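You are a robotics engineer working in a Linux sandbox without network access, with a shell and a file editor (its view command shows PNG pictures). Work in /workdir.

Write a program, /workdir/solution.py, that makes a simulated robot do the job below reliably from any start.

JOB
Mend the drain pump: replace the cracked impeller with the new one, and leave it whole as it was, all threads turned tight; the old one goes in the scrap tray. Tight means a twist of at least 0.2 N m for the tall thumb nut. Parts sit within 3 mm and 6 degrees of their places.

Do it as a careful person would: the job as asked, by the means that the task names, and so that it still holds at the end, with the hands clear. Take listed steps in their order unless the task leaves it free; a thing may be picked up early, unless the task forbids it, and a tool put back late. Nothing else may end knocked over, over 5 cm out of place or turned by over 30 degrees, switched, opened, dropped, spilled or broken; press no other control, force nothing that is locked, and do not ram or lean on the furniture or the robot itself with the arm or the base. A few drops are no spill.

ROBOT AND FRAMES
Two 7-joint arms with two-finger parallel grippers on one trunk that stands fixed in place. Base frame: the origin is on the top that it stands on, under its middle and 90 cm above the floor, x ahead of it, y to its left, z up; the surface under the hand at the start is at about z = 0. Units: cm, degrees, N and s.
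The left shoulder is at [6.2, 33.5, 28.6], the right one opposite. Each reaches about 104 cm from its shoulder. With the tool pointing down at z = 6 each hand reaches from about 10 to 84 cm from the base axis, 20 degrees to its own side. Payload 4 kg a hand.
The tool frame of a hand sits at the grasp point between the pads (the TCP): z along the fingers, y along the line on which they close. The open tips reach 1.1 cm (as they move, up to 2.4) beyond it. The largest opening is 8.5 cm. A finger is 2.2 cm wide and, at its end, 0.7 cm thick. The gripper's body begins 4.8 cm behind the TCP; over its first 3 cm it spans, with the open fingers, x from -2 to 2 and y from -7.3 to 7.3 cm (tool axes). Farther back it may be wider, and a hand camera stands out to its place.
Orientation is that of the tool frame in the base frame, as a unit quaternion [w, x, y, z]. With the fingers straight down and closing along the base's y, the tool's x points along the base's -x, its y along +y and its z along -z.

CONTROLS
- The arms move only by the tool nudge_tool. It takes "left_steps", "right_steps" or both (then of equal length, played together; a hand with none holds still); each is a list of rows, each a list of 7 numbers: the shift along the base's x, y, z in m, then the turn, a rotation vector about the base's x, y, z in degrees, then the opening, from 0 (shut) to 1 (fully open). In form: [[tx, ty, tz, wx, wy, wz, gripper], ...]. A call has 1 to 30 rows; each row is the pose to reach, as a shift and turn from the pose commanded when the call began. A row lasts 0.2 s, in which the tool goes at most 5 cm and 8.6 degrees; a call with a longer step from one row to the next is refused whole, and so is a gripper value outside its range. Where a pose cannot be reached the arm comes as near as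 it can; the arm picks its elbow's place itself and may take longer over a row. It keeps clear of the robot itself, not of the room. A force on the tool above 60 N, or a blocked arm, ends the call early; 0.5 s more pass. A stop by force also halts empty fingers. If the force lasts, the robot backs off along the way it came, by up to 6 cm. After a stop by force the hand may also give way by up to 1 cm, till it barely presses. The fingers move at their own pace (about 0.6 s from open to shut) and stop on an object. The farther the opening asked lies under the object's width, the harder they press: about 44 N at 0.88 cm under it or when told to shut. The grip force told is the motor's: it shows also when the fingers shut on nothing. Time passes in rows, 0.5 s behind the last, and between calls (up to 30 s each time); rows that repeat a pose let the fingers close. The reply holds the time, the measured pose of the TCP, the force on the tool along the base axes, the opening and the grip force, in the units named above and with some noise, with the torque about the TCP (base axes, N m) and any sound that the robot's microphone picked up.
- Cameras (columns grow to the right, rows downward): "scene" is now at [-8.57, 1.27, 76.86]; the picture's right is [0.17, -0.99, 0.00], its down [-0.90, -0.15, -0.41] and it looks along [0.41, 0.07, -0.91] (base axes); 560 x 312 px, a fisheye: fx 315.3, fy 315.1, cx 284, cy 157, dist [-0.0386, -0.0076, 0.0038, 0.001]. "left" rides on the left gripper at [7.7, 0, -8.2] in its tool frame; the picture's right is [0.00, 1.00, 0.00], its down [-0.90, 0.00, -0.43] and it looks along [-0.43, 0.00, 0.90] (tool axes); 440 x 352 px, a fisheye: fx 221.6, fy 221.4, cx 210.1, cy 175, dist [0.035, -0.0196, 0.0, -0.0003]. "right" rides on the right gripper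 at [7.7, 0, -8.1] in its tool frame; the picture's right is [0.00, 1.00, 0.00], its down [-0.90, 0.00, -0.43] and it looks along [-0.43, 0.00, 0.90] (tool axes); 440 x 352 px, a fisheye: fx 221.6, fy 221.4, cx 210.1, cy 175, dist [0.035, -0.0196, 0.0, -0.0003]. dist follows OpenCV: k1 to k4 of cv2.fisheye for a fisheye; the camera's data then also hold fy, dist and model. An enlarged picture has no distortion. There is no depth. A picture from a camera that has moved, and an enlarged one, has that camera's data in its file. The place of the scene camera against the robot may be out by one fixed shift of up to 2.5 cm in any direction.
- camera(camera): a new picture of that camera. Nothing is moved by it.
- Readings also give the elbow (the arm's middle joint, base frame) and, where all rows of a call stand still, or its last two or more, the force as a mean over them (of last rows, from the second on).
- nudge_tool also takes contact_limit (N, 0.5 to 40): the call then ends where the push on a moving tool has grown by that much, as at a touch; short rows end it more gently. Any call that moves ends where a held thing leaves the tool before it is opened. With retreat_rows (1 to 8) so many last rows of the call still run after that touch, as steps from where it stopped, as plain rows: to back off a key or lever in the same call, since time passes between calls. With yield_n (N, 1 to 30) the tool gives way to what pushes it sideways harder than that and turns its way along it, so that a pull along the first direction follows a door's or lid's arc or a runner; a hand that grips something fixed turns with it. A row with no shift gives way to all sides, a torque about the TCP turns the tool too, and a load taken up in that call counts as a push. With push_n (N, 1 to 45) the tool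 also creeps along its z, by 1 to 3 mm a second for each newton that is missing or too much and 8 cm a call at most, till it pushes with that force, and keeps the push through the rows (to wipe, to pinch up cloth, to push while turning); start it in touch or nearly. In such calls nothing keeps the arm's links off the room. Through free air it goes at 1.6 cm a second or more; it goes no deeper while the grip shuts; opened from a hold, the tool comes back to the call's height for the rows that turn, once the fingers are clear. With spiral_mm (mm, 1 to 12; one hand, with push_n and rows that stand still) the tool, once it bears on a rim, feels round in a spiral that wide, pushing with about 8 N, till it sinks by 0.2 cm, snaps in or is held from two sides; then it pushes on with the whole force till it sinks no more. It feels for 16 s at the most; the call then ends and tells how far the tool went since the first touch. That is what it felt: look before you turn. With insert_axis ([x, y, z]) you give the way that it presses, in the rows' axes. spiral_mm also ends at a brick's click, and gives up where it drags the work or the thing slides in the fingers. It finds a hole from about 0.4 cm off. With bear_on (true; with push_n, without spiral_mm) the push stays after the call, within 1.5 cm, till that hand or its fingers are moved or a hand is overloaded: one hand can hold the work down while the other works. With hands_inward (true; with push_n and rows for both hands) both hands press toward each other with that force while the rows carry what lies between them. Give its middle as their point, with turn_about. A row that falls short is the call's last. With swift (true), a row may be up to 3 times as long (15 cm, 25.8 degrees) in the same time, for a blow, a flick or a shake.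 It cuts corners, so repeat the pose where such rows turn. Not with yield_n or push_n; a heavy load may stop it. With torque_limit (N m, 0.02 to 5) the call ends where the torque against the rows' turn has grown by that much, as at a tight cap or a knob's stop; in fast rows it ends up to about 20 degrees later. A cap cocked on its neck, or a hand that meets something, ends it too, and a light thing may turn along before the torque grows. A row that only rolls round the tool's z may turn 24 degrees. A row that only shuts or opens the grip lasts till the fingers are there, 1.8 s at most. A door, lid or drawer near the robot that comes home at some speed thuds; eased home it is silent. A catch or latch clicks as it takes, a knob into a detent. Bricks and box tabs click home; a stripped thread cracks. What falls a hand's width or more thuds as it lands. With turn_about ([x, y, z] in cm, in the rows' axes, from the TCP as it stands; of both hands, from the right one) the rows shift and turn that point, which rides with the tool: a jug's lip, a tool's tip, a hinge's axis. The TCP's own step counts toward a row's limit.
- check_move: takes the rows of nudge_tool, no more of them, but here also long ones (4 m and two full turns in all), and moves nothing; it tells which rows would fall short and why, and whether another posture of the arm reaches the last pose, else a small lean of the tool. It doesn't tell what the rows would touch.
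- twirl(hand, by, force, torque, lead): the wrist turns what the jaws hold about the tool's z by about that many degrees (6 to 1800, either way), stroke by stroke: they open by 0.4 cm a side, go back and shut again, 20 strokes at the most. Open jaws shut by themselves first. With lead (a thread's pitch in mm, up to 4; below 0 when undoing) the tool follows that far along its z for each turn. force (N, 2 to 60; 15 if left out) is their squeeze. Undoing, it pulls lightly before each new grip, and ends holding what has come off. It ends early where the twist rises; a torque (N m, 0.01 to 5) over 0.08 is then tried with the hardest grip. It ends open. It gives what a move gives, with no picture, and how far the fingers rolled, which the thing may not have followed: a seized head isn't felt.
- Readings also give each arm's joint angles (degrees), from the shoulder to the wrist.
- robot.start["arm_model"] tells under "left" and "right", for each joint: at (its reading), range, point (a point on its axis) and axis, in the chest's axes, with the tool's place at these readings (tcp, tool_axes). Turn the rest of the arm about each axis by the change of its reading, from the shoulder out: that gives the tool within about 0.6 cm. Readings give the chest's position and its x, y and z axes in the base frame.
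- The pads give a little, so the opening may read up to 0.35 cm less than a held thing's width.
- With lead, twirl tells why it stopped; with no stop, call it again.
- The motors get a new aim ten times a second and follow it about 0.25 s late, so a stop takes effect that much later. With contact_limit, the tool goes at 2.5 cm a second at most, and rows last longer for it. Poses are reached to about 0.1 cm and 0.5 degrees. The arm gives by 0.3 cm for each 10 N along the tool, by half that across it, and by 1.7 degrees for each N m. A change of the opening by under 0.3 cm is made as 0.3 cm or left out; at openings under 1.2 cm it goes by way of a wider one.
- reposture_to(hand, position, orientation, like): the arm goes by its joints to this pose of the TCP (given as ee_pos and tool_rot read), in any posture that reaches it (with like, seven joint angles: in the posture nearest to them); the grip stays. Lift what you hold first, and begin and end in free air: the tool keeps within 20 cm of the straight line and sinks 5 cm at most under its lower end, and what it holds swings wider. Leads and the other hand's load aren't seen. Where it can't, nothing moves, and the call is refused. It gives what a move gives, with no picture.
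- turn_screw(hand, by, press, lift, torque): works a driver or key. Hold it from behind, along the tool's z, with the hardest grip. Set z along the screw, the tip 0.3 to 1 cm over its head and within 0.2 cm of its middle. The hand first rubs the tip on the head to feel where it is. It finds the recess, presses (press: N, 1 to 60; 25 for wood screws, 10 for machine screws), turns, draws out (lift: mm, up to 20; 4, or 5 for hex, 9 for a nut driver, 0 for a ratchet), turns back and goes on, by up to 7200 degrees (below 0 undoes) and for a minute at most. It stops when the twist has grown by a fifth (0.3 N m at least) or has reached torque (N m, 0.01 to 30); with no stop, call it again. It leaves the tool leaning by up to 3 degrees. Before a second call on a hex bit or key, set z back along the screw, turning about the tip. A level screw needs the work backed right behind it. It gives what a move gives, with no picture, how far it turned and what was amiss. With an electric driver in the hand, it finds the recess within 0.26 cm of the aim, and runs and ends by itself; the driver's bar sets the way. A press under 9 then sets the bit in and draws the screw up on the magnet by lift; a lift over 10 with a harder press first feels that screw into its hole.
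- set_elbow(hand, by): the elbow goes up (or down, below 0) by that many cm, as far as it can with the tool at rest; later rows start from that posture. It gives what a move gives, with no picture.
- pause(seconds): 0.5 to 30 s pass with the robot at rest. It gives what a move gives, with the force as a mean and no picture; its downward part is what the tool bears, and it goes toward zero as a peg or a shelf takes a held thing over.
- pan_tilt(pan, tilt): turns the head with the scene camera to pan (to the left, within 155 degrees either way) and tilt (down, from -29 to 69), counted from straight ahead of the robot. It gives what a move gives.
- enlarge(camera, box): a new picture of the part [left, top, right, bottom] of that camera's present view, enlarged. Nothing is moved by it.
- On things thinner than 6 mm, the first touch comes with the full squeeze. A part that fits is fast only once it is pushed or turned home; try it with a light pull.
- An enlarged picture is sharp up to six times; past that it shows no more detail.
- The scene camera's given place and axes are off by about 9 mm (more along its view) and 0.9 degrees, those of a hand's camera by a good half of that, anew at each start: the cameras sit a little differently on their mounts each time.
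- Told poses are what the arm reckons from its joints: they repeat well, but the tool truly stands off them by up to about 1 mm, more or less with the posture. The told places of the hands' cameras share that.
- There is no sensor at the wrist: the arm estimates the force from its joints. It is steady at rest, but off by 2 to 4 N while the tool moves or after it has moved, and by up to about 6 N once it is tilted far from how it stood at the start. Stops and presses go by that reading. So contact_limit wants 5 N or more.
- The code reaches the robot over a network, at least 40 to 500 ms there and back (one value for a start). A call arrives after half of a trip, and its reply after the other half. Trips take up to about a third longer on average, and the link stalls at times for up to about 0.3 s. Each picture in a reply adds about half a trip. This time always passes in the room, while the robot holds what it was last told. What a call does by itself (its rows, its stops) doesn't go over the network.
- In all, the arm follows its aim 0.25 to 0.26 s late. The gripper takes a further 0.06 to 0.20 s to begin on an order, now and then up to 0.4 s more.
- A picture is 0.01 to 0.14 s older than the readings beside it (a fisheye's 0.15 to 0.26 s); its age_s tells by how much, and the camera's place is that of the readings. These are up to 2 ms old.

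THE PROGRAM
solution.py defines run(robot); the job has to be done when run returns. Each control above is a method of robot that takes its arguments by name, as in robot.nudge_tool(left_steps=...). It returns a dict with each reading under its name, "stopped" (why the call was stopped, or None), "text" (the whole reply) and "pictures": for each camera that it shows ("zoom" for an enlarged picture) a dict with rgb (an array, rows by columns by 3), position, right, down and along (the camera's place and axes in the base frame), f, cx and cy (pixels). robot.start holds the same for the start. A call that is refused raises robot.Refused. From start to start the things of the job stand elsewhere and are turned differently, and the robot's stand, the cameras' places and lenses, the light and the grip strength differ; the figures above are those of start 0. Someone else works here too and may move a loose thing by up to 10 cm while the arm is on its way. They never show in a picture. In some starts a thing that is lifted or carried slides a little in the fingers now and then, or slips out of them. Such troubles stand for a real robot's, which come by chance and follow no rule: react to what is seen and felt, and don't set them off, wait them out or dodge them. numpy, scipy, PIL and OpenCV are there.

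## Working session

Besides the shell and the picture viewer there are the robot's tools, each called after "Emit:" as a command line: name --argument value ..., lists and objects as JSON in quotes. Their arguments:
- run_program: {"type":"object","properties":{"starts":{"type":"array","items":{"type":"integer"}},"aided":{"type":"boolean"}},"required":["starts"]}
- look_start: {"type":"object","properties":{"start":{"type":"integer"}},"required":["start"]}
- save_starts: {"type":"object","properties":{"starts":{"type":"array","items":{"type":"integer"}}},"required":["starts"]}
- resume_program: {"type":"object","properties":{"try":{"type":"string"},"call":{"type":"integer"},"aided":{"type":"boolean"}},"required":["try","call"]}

Start 0 reads:
clock: 0.0
left_ee_pos: [43.75, 44.91, 27.36]
left_tool_rot: [0.0, 0.0, 1.0, 0.0]
left_wrist_force: [0.0, 0.0, 0.0]
left_ft_torque: [0.0, 0.0, 0.0]
left_gripper_width: 8.53
left_finger_force: 0.1
left_joint angles: [18.2, 16.8, 47.2, 98.0, -13.0, 70.9, -147.9]
left_elbow: [18.3, 29.69, 68.72]
right_ee_pos: [37.38, 4.02, 31.08]
right_tool_rot: [0.0, 0.0, 1.0, 0.0]
right_wrist_force: [0.0, 0.0, 0.0]
right_ft_torque: [0.0, 0.0, 0.0]
right_gripper_width: 8.53
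right_finger_force: 0.0
right_joint angles: [50.6, 24.5, 1.6, 74.3, -0.7, 81.1, 131.0]
right_elbow: [17.5, -19.9, 66.93]
chest position: [-0.0, -0.0, 28.56]
chest axes: [[1.0, -0.0004, 0.0], [0.0004, 1.0, 0.0], [0.0, 0.0, 1.0]]
head pan, tilt: [9.7, 65.7]
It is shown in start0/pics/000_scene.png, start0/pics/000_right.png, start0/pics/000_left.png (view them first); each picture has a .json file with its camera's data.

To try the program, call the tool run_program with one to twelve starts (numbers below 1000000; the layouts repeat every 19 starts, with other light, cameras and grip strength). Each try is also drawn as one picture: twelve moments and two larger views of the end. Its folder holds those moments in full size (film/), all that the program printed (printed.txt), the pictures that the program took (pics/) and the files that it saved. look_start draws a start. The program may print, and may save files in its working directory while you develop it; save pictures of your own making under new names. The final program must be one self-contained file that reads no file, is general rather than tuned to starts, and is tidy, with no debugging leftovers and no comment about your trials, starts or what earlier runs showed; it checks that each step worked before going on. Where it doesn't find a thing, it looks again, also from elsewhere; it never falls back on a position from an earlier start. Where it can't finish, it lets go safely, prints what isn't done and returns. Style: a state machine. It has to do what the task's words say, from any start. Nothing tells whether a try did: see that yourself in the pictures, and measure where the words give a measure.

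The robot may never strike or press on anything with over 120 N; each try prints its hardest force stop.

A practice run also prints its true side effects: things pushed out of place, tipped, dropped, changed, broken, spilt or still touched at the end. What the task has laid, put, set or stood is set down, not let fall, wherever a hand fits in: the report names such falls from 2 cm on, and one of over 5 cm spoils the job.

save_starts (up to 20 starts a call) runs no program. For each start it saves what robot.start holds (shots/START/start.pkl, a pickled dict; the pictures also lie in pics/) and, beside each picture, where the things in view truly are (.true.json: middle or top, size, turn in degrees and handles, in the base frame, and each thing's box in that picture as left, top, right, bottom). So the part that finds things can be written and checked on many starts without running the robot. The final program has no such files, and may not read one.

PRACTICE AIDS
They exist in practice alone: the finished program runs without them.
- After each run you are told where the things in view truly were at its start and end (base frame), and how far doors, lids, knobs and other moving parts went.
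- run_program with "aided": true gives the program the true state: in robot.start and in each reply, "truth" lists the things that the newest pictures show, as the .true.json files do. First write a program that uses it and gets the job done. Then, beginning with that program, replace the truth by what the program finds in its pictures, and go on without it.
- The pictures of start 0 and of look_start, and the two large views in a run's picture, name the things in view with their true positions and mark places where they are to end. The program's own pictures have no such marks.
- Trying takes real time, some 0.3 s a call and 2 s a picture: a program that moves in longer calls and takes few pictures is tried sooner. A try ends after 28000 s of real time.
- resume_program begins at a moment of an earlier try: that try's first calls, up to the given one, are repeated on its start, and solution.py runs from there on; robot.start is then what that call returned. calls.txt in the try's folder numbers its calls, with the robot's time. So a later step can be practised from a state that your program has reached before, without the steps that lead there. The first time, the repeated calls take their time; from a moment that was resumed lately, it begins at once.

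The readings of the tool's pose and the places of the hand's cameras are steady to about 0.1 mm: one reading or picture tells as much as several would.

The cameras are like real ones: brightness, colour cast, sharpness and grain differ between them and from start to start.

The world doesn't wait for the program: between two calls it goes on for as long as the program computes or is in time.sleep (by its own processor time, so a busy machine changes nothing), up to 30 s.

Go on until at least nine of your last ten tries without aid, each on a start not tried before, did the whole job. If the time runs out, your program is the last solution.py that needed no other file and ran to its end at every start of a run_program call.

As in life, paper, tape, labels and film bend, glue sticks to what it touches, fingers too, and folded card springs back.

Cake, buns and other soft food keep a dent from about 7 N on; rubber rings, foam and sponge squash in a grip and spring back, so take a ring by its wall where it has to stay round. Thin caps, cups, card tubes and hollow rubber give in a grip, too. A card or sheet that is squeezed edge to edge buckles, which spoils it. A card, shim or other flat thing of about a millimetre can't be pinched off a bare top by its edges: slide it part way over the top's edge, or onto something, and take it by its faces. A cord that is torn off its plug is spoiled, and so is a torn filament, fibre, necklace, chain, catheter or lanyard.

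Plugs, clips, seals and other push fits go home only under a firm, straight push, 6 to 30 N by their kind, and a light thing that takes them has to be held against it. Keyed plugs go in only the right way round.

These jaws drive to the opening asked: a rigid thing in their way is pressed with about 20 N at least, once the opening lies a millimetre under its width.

```bash
cd /workdir; ls -laR . | head -60; for f in start0/pics/*.json; do echo $f; cat $f; echo; done; nproc; free -g; python3 -c "import cv2, numpy, scipy; print(cv2.__version__, numpy.__version__, scipy.__version__)"
```

```text
.:
total 16
drwxr-xr-x  4 agent agent 4096 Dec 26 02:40 .
drwxr-xr-x 22 root  root  4096 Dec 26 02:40 ..
drwxr-xr-x  2 agent agent 4096 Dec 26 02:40 pics
drwxr-xr-x  3 agent agent 4096 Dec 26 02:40 start0

./pics:
total 8
drwxr-xr-x 2 agent agent 4096 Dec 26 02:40 .
drwxr-xr-x 4 agent agent 4096 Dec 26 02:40 ..

./start0:
total 12
drwxr-xr-x 3 agent agent 4096 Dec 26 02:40 .
drwxr-xr-x 4 agent agent 4096 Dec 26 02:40 ..
drwxr-xr-x 2 agent agent 4096 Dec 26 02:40 pics

./start0/pics:
total 812
drwxr-xr-x 2 agent agent   4096 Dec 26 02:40 .
drwxr-xr-x 3 agent agent   4096 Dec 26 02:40 ..
-rw-r--r-- 1 agent agent    265 Jan  1  1970 000_left.json
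-rw-r--r-- 1 agent agent 254105 Jan  1  1970 000_left.png
-rw-r--r-- 1 agent agent    262 Jan  1  1970 000_right.json
-rw-r--r-- 1 agent agent 225422 Jan  1  1970 000_right.png
-rw-r--r-- 1 agent agent    270 Jan  1  1970 000_scene.json
-rw-r--r-- 1 agent agent 322423 Jan  1  1970 000_scene.png
start0/pics/000_left.json
{"position": [36.06, 44.87, 35.58], "right": [0.0004, 1.0, 0.0009], "down": [0.9026, -0.0007, 0.4305], "along": [0.4305, 0.0006, -0.9026], "f": 221.6, "cx": 210.1, "cy": 175.0, "fy": 221.4, "dist": [0.035, -0.0196, 0.0, -0.0003], "model": "fisheye", "age_s": 0.169}
start0/pics/000_right.json
{"position": [29.6, 3.99, 39.21], "right": [-0.0002, 1.0, 0.0013], "down": [0.9024, -0.0003, 0.431], "along": [0.431, 0.0012, -0.9024], "f": 221.6, "cx": 210.1, "cy": 175.0, "fy": 221.4, "dist": [0.035, -0.0196, 0.0, -0.0003], "model": "fisheye", "age_s": 0.193}
start0/pics/000_scene.json
{"position": [-8.57, 1.27, 76.86], "right": [0.1673, -0.9859, 0.0], "down": [-0.8986, -0.1525, -0.4114], "along": [0.4056, 0.0688, -0.9115], "f": 315.3, "cx": 284.0, "cy": 157.0, "fy": 315.1, "dist": [-0.0386, -0.0076, 0.0038, 0.001], "model": "fisheye", "age_s": 0.257}
2
               total        used        free      shared  buff/cache   available
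Mem:               3           0           3           0           0           3
Swap:              0           0           0
4.12.0 2.3.5 1.16.1
```

View /workdir/start0/pics/000_scene.png

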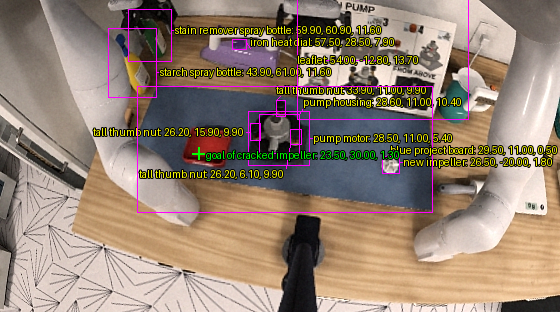

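View /workdir/start0/pics/000_right.png

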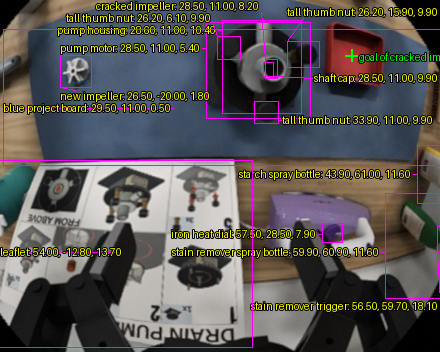

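View /workdir/start0/pics/000_left.png

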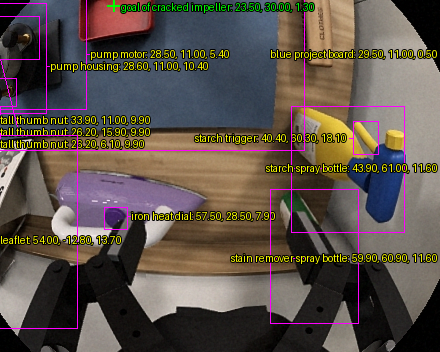

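Emit:
save_starts --starts '[0,1,2,3,4,5,6,7,8,9,10,11,12,13,14,15,16,17,18]'

```text
shots/0: start.pkl, pics/000_scene.true.json, pics/000_right.true.json, pics/000_left.true.json
shots/1: start.pkl, pics/000_scene.true.json, pics/000_right.true.json, pics/000_left.true.json
shots/2: start.pkl, pics/000_scene.true.json, pics/000_right.true.json, pics/000_left.true.json
shots/3: start.pkl, pics/000_scene.true.json, pics/000_right.true.json, pics/000_left.true.json
shots/4: start.pkl, pics/000_scene.true.json, pics/000_right.true.json, pics/000_left.true.json
shots/5: start.pkl, pics/000_scene.true.json, pics/000_right.true.json, pics/000_left.true.json
shots/6: start.pkl, pics/000_scene.true.json, pics/000_right.true.json, pics/000_left.true.json
shots/7: start.pkl, pics/000_scene.true.json, pics/000_right.true.json, pics/000_left.true.json
shots/8: start.pkl, pics/000_scene.true.json, pics/000_right.true.json, pics/000_left.true.json
shots/9: start.pkl, pics/000_scene.true.json, pics/000_right.true.json, pics/000_left.true.json
shots/10: start.pkl, pics/000_scene.true.json, pics/000_right.true.json, pics/000_left.true.json
shots/11: start.pkl, pics/000_scene.true.json, pics/000_right.true.json, pics/000_left.true.json
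shots/12: start.pkl, pics/000_scene.true.json, pics/000_right.true.json, pics/000_left.true.json
shots/13: start.pkl, pics/000_scene.true.json, pics/000_right.true.json, pics/000_left.true.json
shots/14: start.pkl, pics/000_scene.true.json, pics/000_right.true.json, pics/000_left.true.json
shots/15: start.pkl, pics/000_scene.true.json, pics/000_right.true.json, pics/000_left.true.json
shots/16: start.pkl, pics/000_scene.true.json, pics/000_right.true.json, pics/000_left.true.json
shots/17: start.pkl, pics/000_scene.true.json, pics/000_right.true.json, pics/000_left.true.json
shots/18: start.pkl, pics/000_scene.true.json, pics/000_right.true.json, pics/000_left.true.json
```

```bash
cd /workdir; ls -R shots/0; for f in shots/0/pics/*.true.json; do echo $f; cat $f; echo; done; python3 -c "
import pickle
s=pickle.load(open('shots/0/start.pkl','rb'))
for k,v in s.items():
    if k=='pictures':
        for c,p in v.items(): print(c,{a:(b if a!='rgb' else b.shape) for a,b in p.items()})
    else: print(k,':',v)
"
```

```text
shots/0:
pics
start.pkl

shots/0/pics:
000_left.json
000_left.png
000_left.true.json
000_right.json
000_right.png
000_right.true.json
000_scene.json
000_scene.png
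000_scene.true.json
shots/0/pics/000_left.true.json
{"time_s": 0.0, "things": [{"name": "pump motor", "centre": [28.5, 11.0, 5.4], "size": [15.0, 13.2, 9.0], "yaw": -90.0, "tilt": 0, "foot_top_z": [0.9, 9.9], "box": [-22, -6, 86, 109]}, {"name": "new impeller", "centre": [26.5, -20.0, 1.8], "size": [4.8, 4.8, 1.8], "yaw": -90.0, "tilt": 0, "foot_top_z": [0.9, 2.7]}, {"name": "pump housing", "centre": [28.6, 11.0, 10.4], "size": [11.6, 12.6, 6.6], "yaw": -90.0, "tilt": 0, "foot_top_z": [7.1, 13.7], "box": [-35, 3, 46, 113]}, {"name": "shaft cap", "centre": [28.5, 11.0, 9.9], "size": [1.6, 1.6, 1.5], "yaw": -90.0, "tilt": 0, "foot_top_z": [9.1, 10.6]}, {"name": "tall thumb nut", "centre": [33.9, 11.0, 9.9], "size": [2.5, 2.5, 4.6], "yaw": -90.0, "tilt": 0, "foot_top_z": [7.6, 12.2], "box": [-15, 78, 16, 106]}, {"name": "tall thumb nut", "centre": [26.2, 15.9, 9.9], "size": [2.5, 2.5, 4.6], "yaw": -90.0, "tilt": 0, "foot_top_z": [7.6, 12.2], "box": [-5, 16, 39, 59]}, {"name": "tall thumb nut", "centre": [26.2, 6.1, 9.9], "size": [2.5, 2.5, 4.6], "yaw": -90.0, "tilt": 0, "foot_top_z": [7.6, 12.2], "box": [-29, 39, -6, 69]}, {"name": "cracked impeller", "centre": [28.5, 11.0, 8.2], "size": [4.8, 4.8, 1.8], "yaw": -90.0, "tilt": 0, "foot_top_z": [7.3, 9.1]}, {"name": "scrap", "top": [23.5, 30.0, 1.3], "size": [11.4, 9.4], "yaw": -90.0}, {"name": "starch trigger", "centre": [40.4, 60.3, 18.1], "handles": [[39.7, 60.2, 17.2]], "moves": "turns", "axis": [0.17, -0.98, 0.0], "pivot": [41.5, 60.5, 20.7], "now": -0.0, "shut_open": [0.0, 20.0], "box": [353, 121, 378, 154]}, {"name": "stain remover trigger", "centre": [56.5, 59.7, 18.1], "handles": [[55.9, 59.5, 17.2]], "moves": "turns", "axis": [0.34, -0.94, 0.0], "pivot": [57.6, 60.1, 20.7], "now": -0.0, "shut_open": [0.0, 20.0]}, {"name":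 "starch spray bottle", "centre": [43.9, 61.0, 11.6], "size": [8.2, 5.0, 23.2], "yaw": -170.0, "tilt": 0, "foot_top_z": [0.0, 23.2], "box": [291, 106, 404, 232]}, {"name": "iron heat dial", "centre": [57.5, 28.5, 7.9], "handles": [[57.5, 28.5, 8.0]], "moves": "turns", "axis": [0.0, 0.0, -1.0], "pivot": [57.5, 28.5, 7.4], "now": 0.0, "shut_open": [0.0, 270.0], "box": [104, 207, 127, 229]}, {"name": "stain remover spray bottle", "centre": [59.9, 60.9, 11.6], "size": [8.2, 5.0, 23.2], "yaw": -160.0, "tilt": 0, "foot_top_z": [0.0, 23.2], "box": [270, 189, 358, 323]}, {"name": "leaflet", "centre": [54.0, -12.8, 13.7], "size": [42.0, 19.3, 27.4], "yaw": -90.0, "tilt": 0, "foot_top_z": [0.0, 27.4], "box": [-43, 135, 77, 328]}, {"name": "blue project board", "centre": [29.5, 11.0, 0.5], "size": [88.0, 29.0, 0.9], "yaw": -90.0, "tilt": 0, "foot_top_z": [0.0, 0.9], "box": [-43, -38, 304, 150]}]}
shots/0/pics/000_right.true.json
{"time_s": 0.0, "things": [{"name": "pump motor", "centre": [28.5, 11.0, 5.4], "size": [15.0, 13.2, 9.0], "yaw": -90.0, "tilt": 0, "foot_top_z": [0.9, 9.9], "box": [206, 22, 310, 118]}, {"name": "new impeller", "centre": [26.5, -20.0, 1.8], "size": [4.8, 4.8, 1.8], "yaw": -90.0, "tilt": 0, "foot_top_z": [0.9, 2.7], "box": [60, 55, 91, 87]}, {"name": "pump housing", "centre": [28.6, 11.0, 10.4], "size": [11.6, 12.6, 6.6], "yaw": -90.0, "tilt": 0, "foot_top_z": [7.1, 13.7], "box": [222, 20, 301, 113]}, {"name": "shaft cap", "centre": [28.5, 11.0, 9.9], "size": [1.6, 1.6, 1.5], "yaw": -90.0, "tilt": 0, "foot_top_z": [9.1, 10.6], "box": [263, 62, 273, 76]}, {"name": "tall thumb nut", "centre": [33.9, 11.0, 9.9], "size": [2.5, 2.5, 4.6], "yaw": -90.0, "tilt": 0, "foot_top_z": [7.6, 12.2], "box": [254, 101, 278, 123]}, {"name": "tall thumb nut", "centre": [26.2,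 15.9, 9.9], "size": [2.5, 2.5, 4.6], "yaw": -90.0, "tilt": 0, "foot_top_z": [7.6, 12.2], "box": [287, 41, 319, 67]}, {"name": "tall thumb nut", "centre": [26.2, 6.1, 9.9], "size": [2.5, 2.5, 4.6], "yaw": -90.0, "tilt": 0, "foot_top_z": [7.6, 12.2], "box": [217, 36, 240, 59]}, {"name": "cracked impeller", "centre": [28.5, 11.0, 8.2], "size": [4.8, 4.8, 1.8], "yaw": -90.0, "tilt": 0, "foot_top_z": [7.3, 9.1], "box": [265, 59, 277, 78]}, {"name": "scrap", "top": [23.5, 30.0, 1.3], "size": [11.4, 9.4], "yaw": -90.0}, {"name": "starch trigger", "centre": [40.4, 60.3, 18.1], "handles": [[39.7, 60.2, 17.2]], "moves": "turns", "axis": [0.17, -0.98, 0.0], "pivot": [41.5, 60.5, 20.7], "now": -0.0, "shut_open": [0.0, 20.0]}, {"name": "stain remover trigger", "centre": [56.5, 59.7, 18.1], "handles": [[55.9, 59.5, 17.2]], "moves": "turns", "axis": [0.34, -0.94, 0.0], "pivot": [57.6, 60.1, 20.7], "now": -0.0, "shut_open": [0.0, 20.0], "box": [437, 226, 454, 252]}, {"name": "starch spray bottle", "centre": [43.9, 61.0, 11.6], "size": [8.2, 5.0, 23.2], "yaw": -170.0, "tilt": 0, "foot_top_z": [0.0, 23.2], "box": [417, 145, 464, 203]}, {"name": "iron heat dial", "centre": [57.5, 28.5, 7.9], "handles": [[57.5, 28.5, 8.0]], "moves": "turns", "axis": [0.0, 0.0, -1.0], "pivot": [57.5, 28.5, 7.4], "now": 0.0, "shut_open": [0.0, 270.0], "box": [322, 223, 342, 242]}, {"name": "stain remover spray bottle", "centre": [59.9, 60.9, 11.6], "size": [8.2, 5.0, 23.2], "yaw": -160.0, "tilt": 0, "foot_top_z": [0.0, 23.2], "box": [385, 193, 464, 298]}, {"name": "leaflet", "centre": [54.0, -12.8, 13.7], "size": [42.0, 19.3, 27.4], "yaw": -90.0, "tilt": 0, "foot_top_z": [0.0, 27.4], "box": [-20, 160, 252, 347]}, {"name": "blue project board", "centre": [29.5, 11.0, 0.5], "size": [88.0, 29.0, 0.9], "yaw": -90.0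, "tilt": 0, "foot_top_z": [0.0, 0.9], "box": [3, 29, 449, 165]}]}
shots/0/pics/000_scene.true.json
{"time_s": 0.0, "things": [{"name": "pump motor", "centre": [28.5, 11.0, 5.4], "size": [15.0, 13.2, 9.0], "yaw": -90.0, "tilt": 0, "foot_top_z": [0.9, 9.9], "box": [248, 111, 309, 165]}, {"name": "new impeller", "centre": [26.5, -20.0, 1.8], "size": [4.8, 4.8, 1.8], "yaw": -90.0, "tilt": 0, "foot_top_z": [0.9, 2.7], "box": [382, 156, 399, 173]}, {"name": "pump housing", "centre": [28.6, 11.0, 10.4], "size": [11.6, 12.6, 6.6], "yaw": -90.0, "tilt": 0, "foot_top_z": [7.1, 13.7], "box": [259, 114, 299, 153]}, {"name": "shaft cap", "centre": [28.5, 11.0, 9.9], "size": [1.6, 1.6, 1.5], "yaw": -90.0, "tilt": 0, "foot_top_z": [9.1, 10.6]}, {"name": "tall thumb nut", "centre": [33.9, 11.0, 9.9], "size": [2.5, 2.5, 4.6], "yaw": -90.0, "tilt": 0, "foot_top_z": [7.6, 12.2], "box": [276, 100, 285, 116]}, {"name": "tall thumb nut", "centre": [26.2, 15.9, 9.9], "size": [2.5, 2.5, 4.6], "yaw": -90.0, "tilt": 0, "foot_top_z": [7.6, 12.2], "box": [250, 123, 260, 140]}, {"name": "tall thumb nut", "centre": [26.2, 6.1, 9.9], "size": [2.5, 2.5, 4.6], "yaw": -90.0, "tilt": 0, "foot_top_z": [7.6, 12.2], "box": [290, 129, 301, 144]}, {"name": "cracked impeller", "centre": [28.5, 11.0, 8.2], "size": [4.8, 4.8, 1.8], "yaw": -90.0, "tilt": 0, "foot_top_z": [7.3, 9.1]}, {"name": "scrap", "top": [23.5, 30.0, 1.3], "size": [11.4, 9.4], "yaw": -90.0}, {"name": "starch trigger", "centre": [40.4, 60.3, 18.1], "handles": [[39.7, 60.2, 17.2]], "moves": "turns", "axis": [0.17, -0.98, 0.0], "pivot": [41.5, 60.5, 20.7], "now": -0.0, "shut_open": [0.0, 20.0]}, {"name": "stain remover trigger", "centre": [56.5, 59.7, 18.1], "handles": [[55.9, 59.5, 17.2]], "moves": "turns", "axis": [0.34, -0.94, 0.0], "pivot":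 [57.6, 60.1, 20.7], "now": -0.0, "shut_open": [0.0, 20.0]}, {"name": "starch spray bottle", "centre": [43.9, 61.0, 11.6], "size": [8.2, 5.0, 23.2], "yaw": -170.0, "tilt": 0, "foot_top_z": [0.0, 23.2], "box": [108, 28, 156, 97]}, {"name": "iron heat dial", "centre": [57.5, 28.5, 7.9], "handles": [[57.5, 28.5, 8.0]], "moves": "turns", "axis": [0.0, 0.0, -1.0], "pivot": [57.5, 28.5, 7.4], "now": 0.0, "shut_open": [0.0, 270.0], "box": [232, 39, 246, 49]}, {"name": "stain remover spray bottle", "centre": [59.9, 60.9, 11.6], "size": [8.2, 5.0, 23.2], "yaw": -160.0, "tilt": 0, "foot_top_z": [0.0, 23.2], "box": [128, 9, 171, 61]}, {"name": "leaflet", "centre": [54.0, -12.8, 13.7], "size": [42.0, 19.3, 27.4], "yaw": -90.0, "tilt": 0, "foot_top_z": [0.0, 27.4], "box": [297, -3, 468, 119]}, {"name": "blue project board", "centre": [29.5, 11.0, 0.5], "size": [88.0, 29.0, 0.9], "yaw": -90.0, "tilt": 0, "foot_top_z": [0.0, 0.9], "box": [137, 86, 432, 212]}]}
stopped : None
text : clock: 0.0
left_ee_pos: [43.75, 44.91, 27.36]
left_tool_rot: [0.0, 0.0, 1.0, 0.0]
left_wrist_force: [0.0, 0.0, 0.0]
left_ft_torque: [0.0, 0.0, 0.0]
left_gripper_width: 8.53
left_finger_force: 0.1
left_joint angles: [18.2, 16.8, 47.2, 98.0, -13.0, 70.9, -147.9]
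left_elbow: [18.3, 29.69, 68.72]
right_ee_pos: [37.38, 4.02, 31.08]
right_tool_rot: [0.0, 0.0, 1.0, 0.0]
right_wrist_force: [0.0, 0.0, 0.0]
right_ft_torque: [0.0, 0.0, 0.0]
right_gripper_width: 8.53
right_finger_force: 0.0
right_joint angles: [50.6, 24.5, 1.6, 74.3, -0.7, 81.1, 131.0]
right_elbow: [17.5, -19.9, 66.93]
chest position: [-0.0, -0.0, 28.56]
chest axes: [[1.0, -0.0004, 0.0], [0.0004, 1.0, 0.0], [0.0, 0.0, 1.0]]
head pan, tilt: [9.7, 65.7]
clock : 0.0
left_ee_pos : [43.75, 44.91, 27.36]
left_tool_rot : [0.0, 0.0, 1.0, 0.0]
left_wrist_force : [0.0, 0.0, 0.0]
left_ft_torque : [0.0, 0.0, 0.0]
left_gripper_width : 8.53
left_finger_force : 0.1
left_joint angles : [18.2, 16.8, 47.2, 98.0, -13.0, 70.9, -147.9]
left_elbow : [18.3, 29.69, 68.72]
right_ee_pos : [37.38, 4.02, 31.08]
right_tool_rot : [0.0, 0.0, 1.0, 0.0]
right_wrist_force : [0.0, 0.0, 0.0]
right_ft_torque : [0.0, 0.0, 0.0]
right_gripper_width : 8.53
right_finger_force : 0.0
right_joint angles : [50.6, 24.5, 1.6, 74.3, -0.7, 81.1, 131.0]
right_elbow : [17.5, -19.9, 66.93]
chest position : [-0.0, -0.0, 28.56]
chest axes : [[1.0, -0.0004, 0.0], [0.0004, 1.0, 0.0], [0.0, 0.0, 1.0]]
head pan, tilt : [9.7, 65.7]
scene {'position': array([-8.57,  1.27, 76.86]), 'right': array([ 0.1673, -0.9859,  0.    ]), 'down': array([-0.8986, -0.1525, -0.4114]), 'along': array([ 0.4056,  0.0688, -0.9115]), 'f': 315.3, 'cx': 284.0, 'cy': 157.0, 'fy': 315.1, 'dist': array([-0.0386, -0.0076,  0.0038,  0.001 ]), 'model': 'fisheye', 'age_s': 0.257, 'rgb': (312, 560, 3)}
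right {'position': array([29.6 ,  3.99, 39.21]), 'right': array([-2.0e-04,  1.0e+00,  1.3e-03]), 'down': array([ 9.024e-01, -3.000e-04,  4.310e-01]), 'along': array([ 0.431 ,  0.0012, -0.9024]), 'f': 221.6, 'cx': 210.1, 'cy': 175.0, 'fy': 221.4, 'dist': array([ 0.035 , -0.0196,  0.    , -0.0003]), 'model': 'fisheye', 'age_s': 0.193, 'rgb': (352, 440, 3)}
left {'position': array([36.06, 44.87, 35.58]), 'right': array([4.e-04, 1.e+00, 9.e-04]), 'down': array([ 9.026e-01, -7.000e-04,  4.305e-01]), 'along': array([ 4.305e-01,  6.000e-04, -9.026e-01]), 'f': 221.6, 'cx': 210.1, 'cy': 175.0, 'fy': 221.4, 'dist': array([ 0.035 , -0.0196,  0.    , -0.0003]), 'model': 'fisheye', 'age_s': 0.169, 'rgb': (352, 440, 3)}
arm_model : {'left': {'at': [18.22, 16.85, 47.21, 97.95, -13.02, 70.88, -147.92], 'range': [[-175.0, 175.0], [-126.0, 126.0], [-175.0, 175.0], [2.0, 145.0], [-175.0, 175.0], [-117.0, 117.0], [-175.0, 175.0]], 'point': [[6.0, 33.0, -12.83], [6.17, 33.51, 0.0], [12.16, 32.21, 20.14], [18.24, 29.75, 40.14], [35.22, 39.66, 33.18], [43.71, 44.96, 29.71], [43.73, 44.94, 12.97]], 'axis': [[0.0, 0.0, -1.0], [0.3126, 0.9499, 0.0], [0.2753, -0.0906, 0.9571], [-0.4548, 0.8648, 0.2127], [0.8008, 0.5016, -0.3274], [-0.531, 0.8474, -0.0002], [0.0003, -0.0001, -1.0]], 'slides': [False, False, False, False, False, False, False], 'tcp': [43.73, 44.94, -1.24], 'tool_axes': [[-1.0, 0.0003, -0.0003], [0.0003, 1.0, -0.0001], [0.0003, -0.0001, -1.0]]}, 'right': {'at': [50.59, 24.5, 1.64, 74.34, -0.68, 81.14, 131.03], 'range': [[-175.0, 175.0], [-126.0, 126.0], [-175.0, 175.0], [2.0, 145.0], [-175.0, 175.0], [-117.0, 117.0], [-175.0, 175.0]], 'point': [[6.0, -33.0, -12.83], [6.42, -33.34, 0.0], [12.45, -27.01, 19.15], [17.5, -19.85, 38.28], [30.54, -3.89, 35.08], [37.39, 4.02, 33.45], [37.39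, 4.04, 16.7]], 'axis': [[0.0, 0.0, 1.0], [-0.7726, 0.6349, 0.0], [-0.2633, -0.3204, -0.91], [-0.7558, 0.6547, -0.0118], [-0.6484, -0.7457, 0.1536], [-0.7546, 0.6562, -0.0001], [-0.0004, -0.0003, 1.0]], 'slides': [False, False, False, False, False, False, False], 'tcp': [37.39, 4.04, 2.5], 'tool_axes': [[-1.0, -0.0004, -0.0004], [-0.0004, 1.0, 0.0003], [0.0004, 0.0003, -1.0]]}}
```

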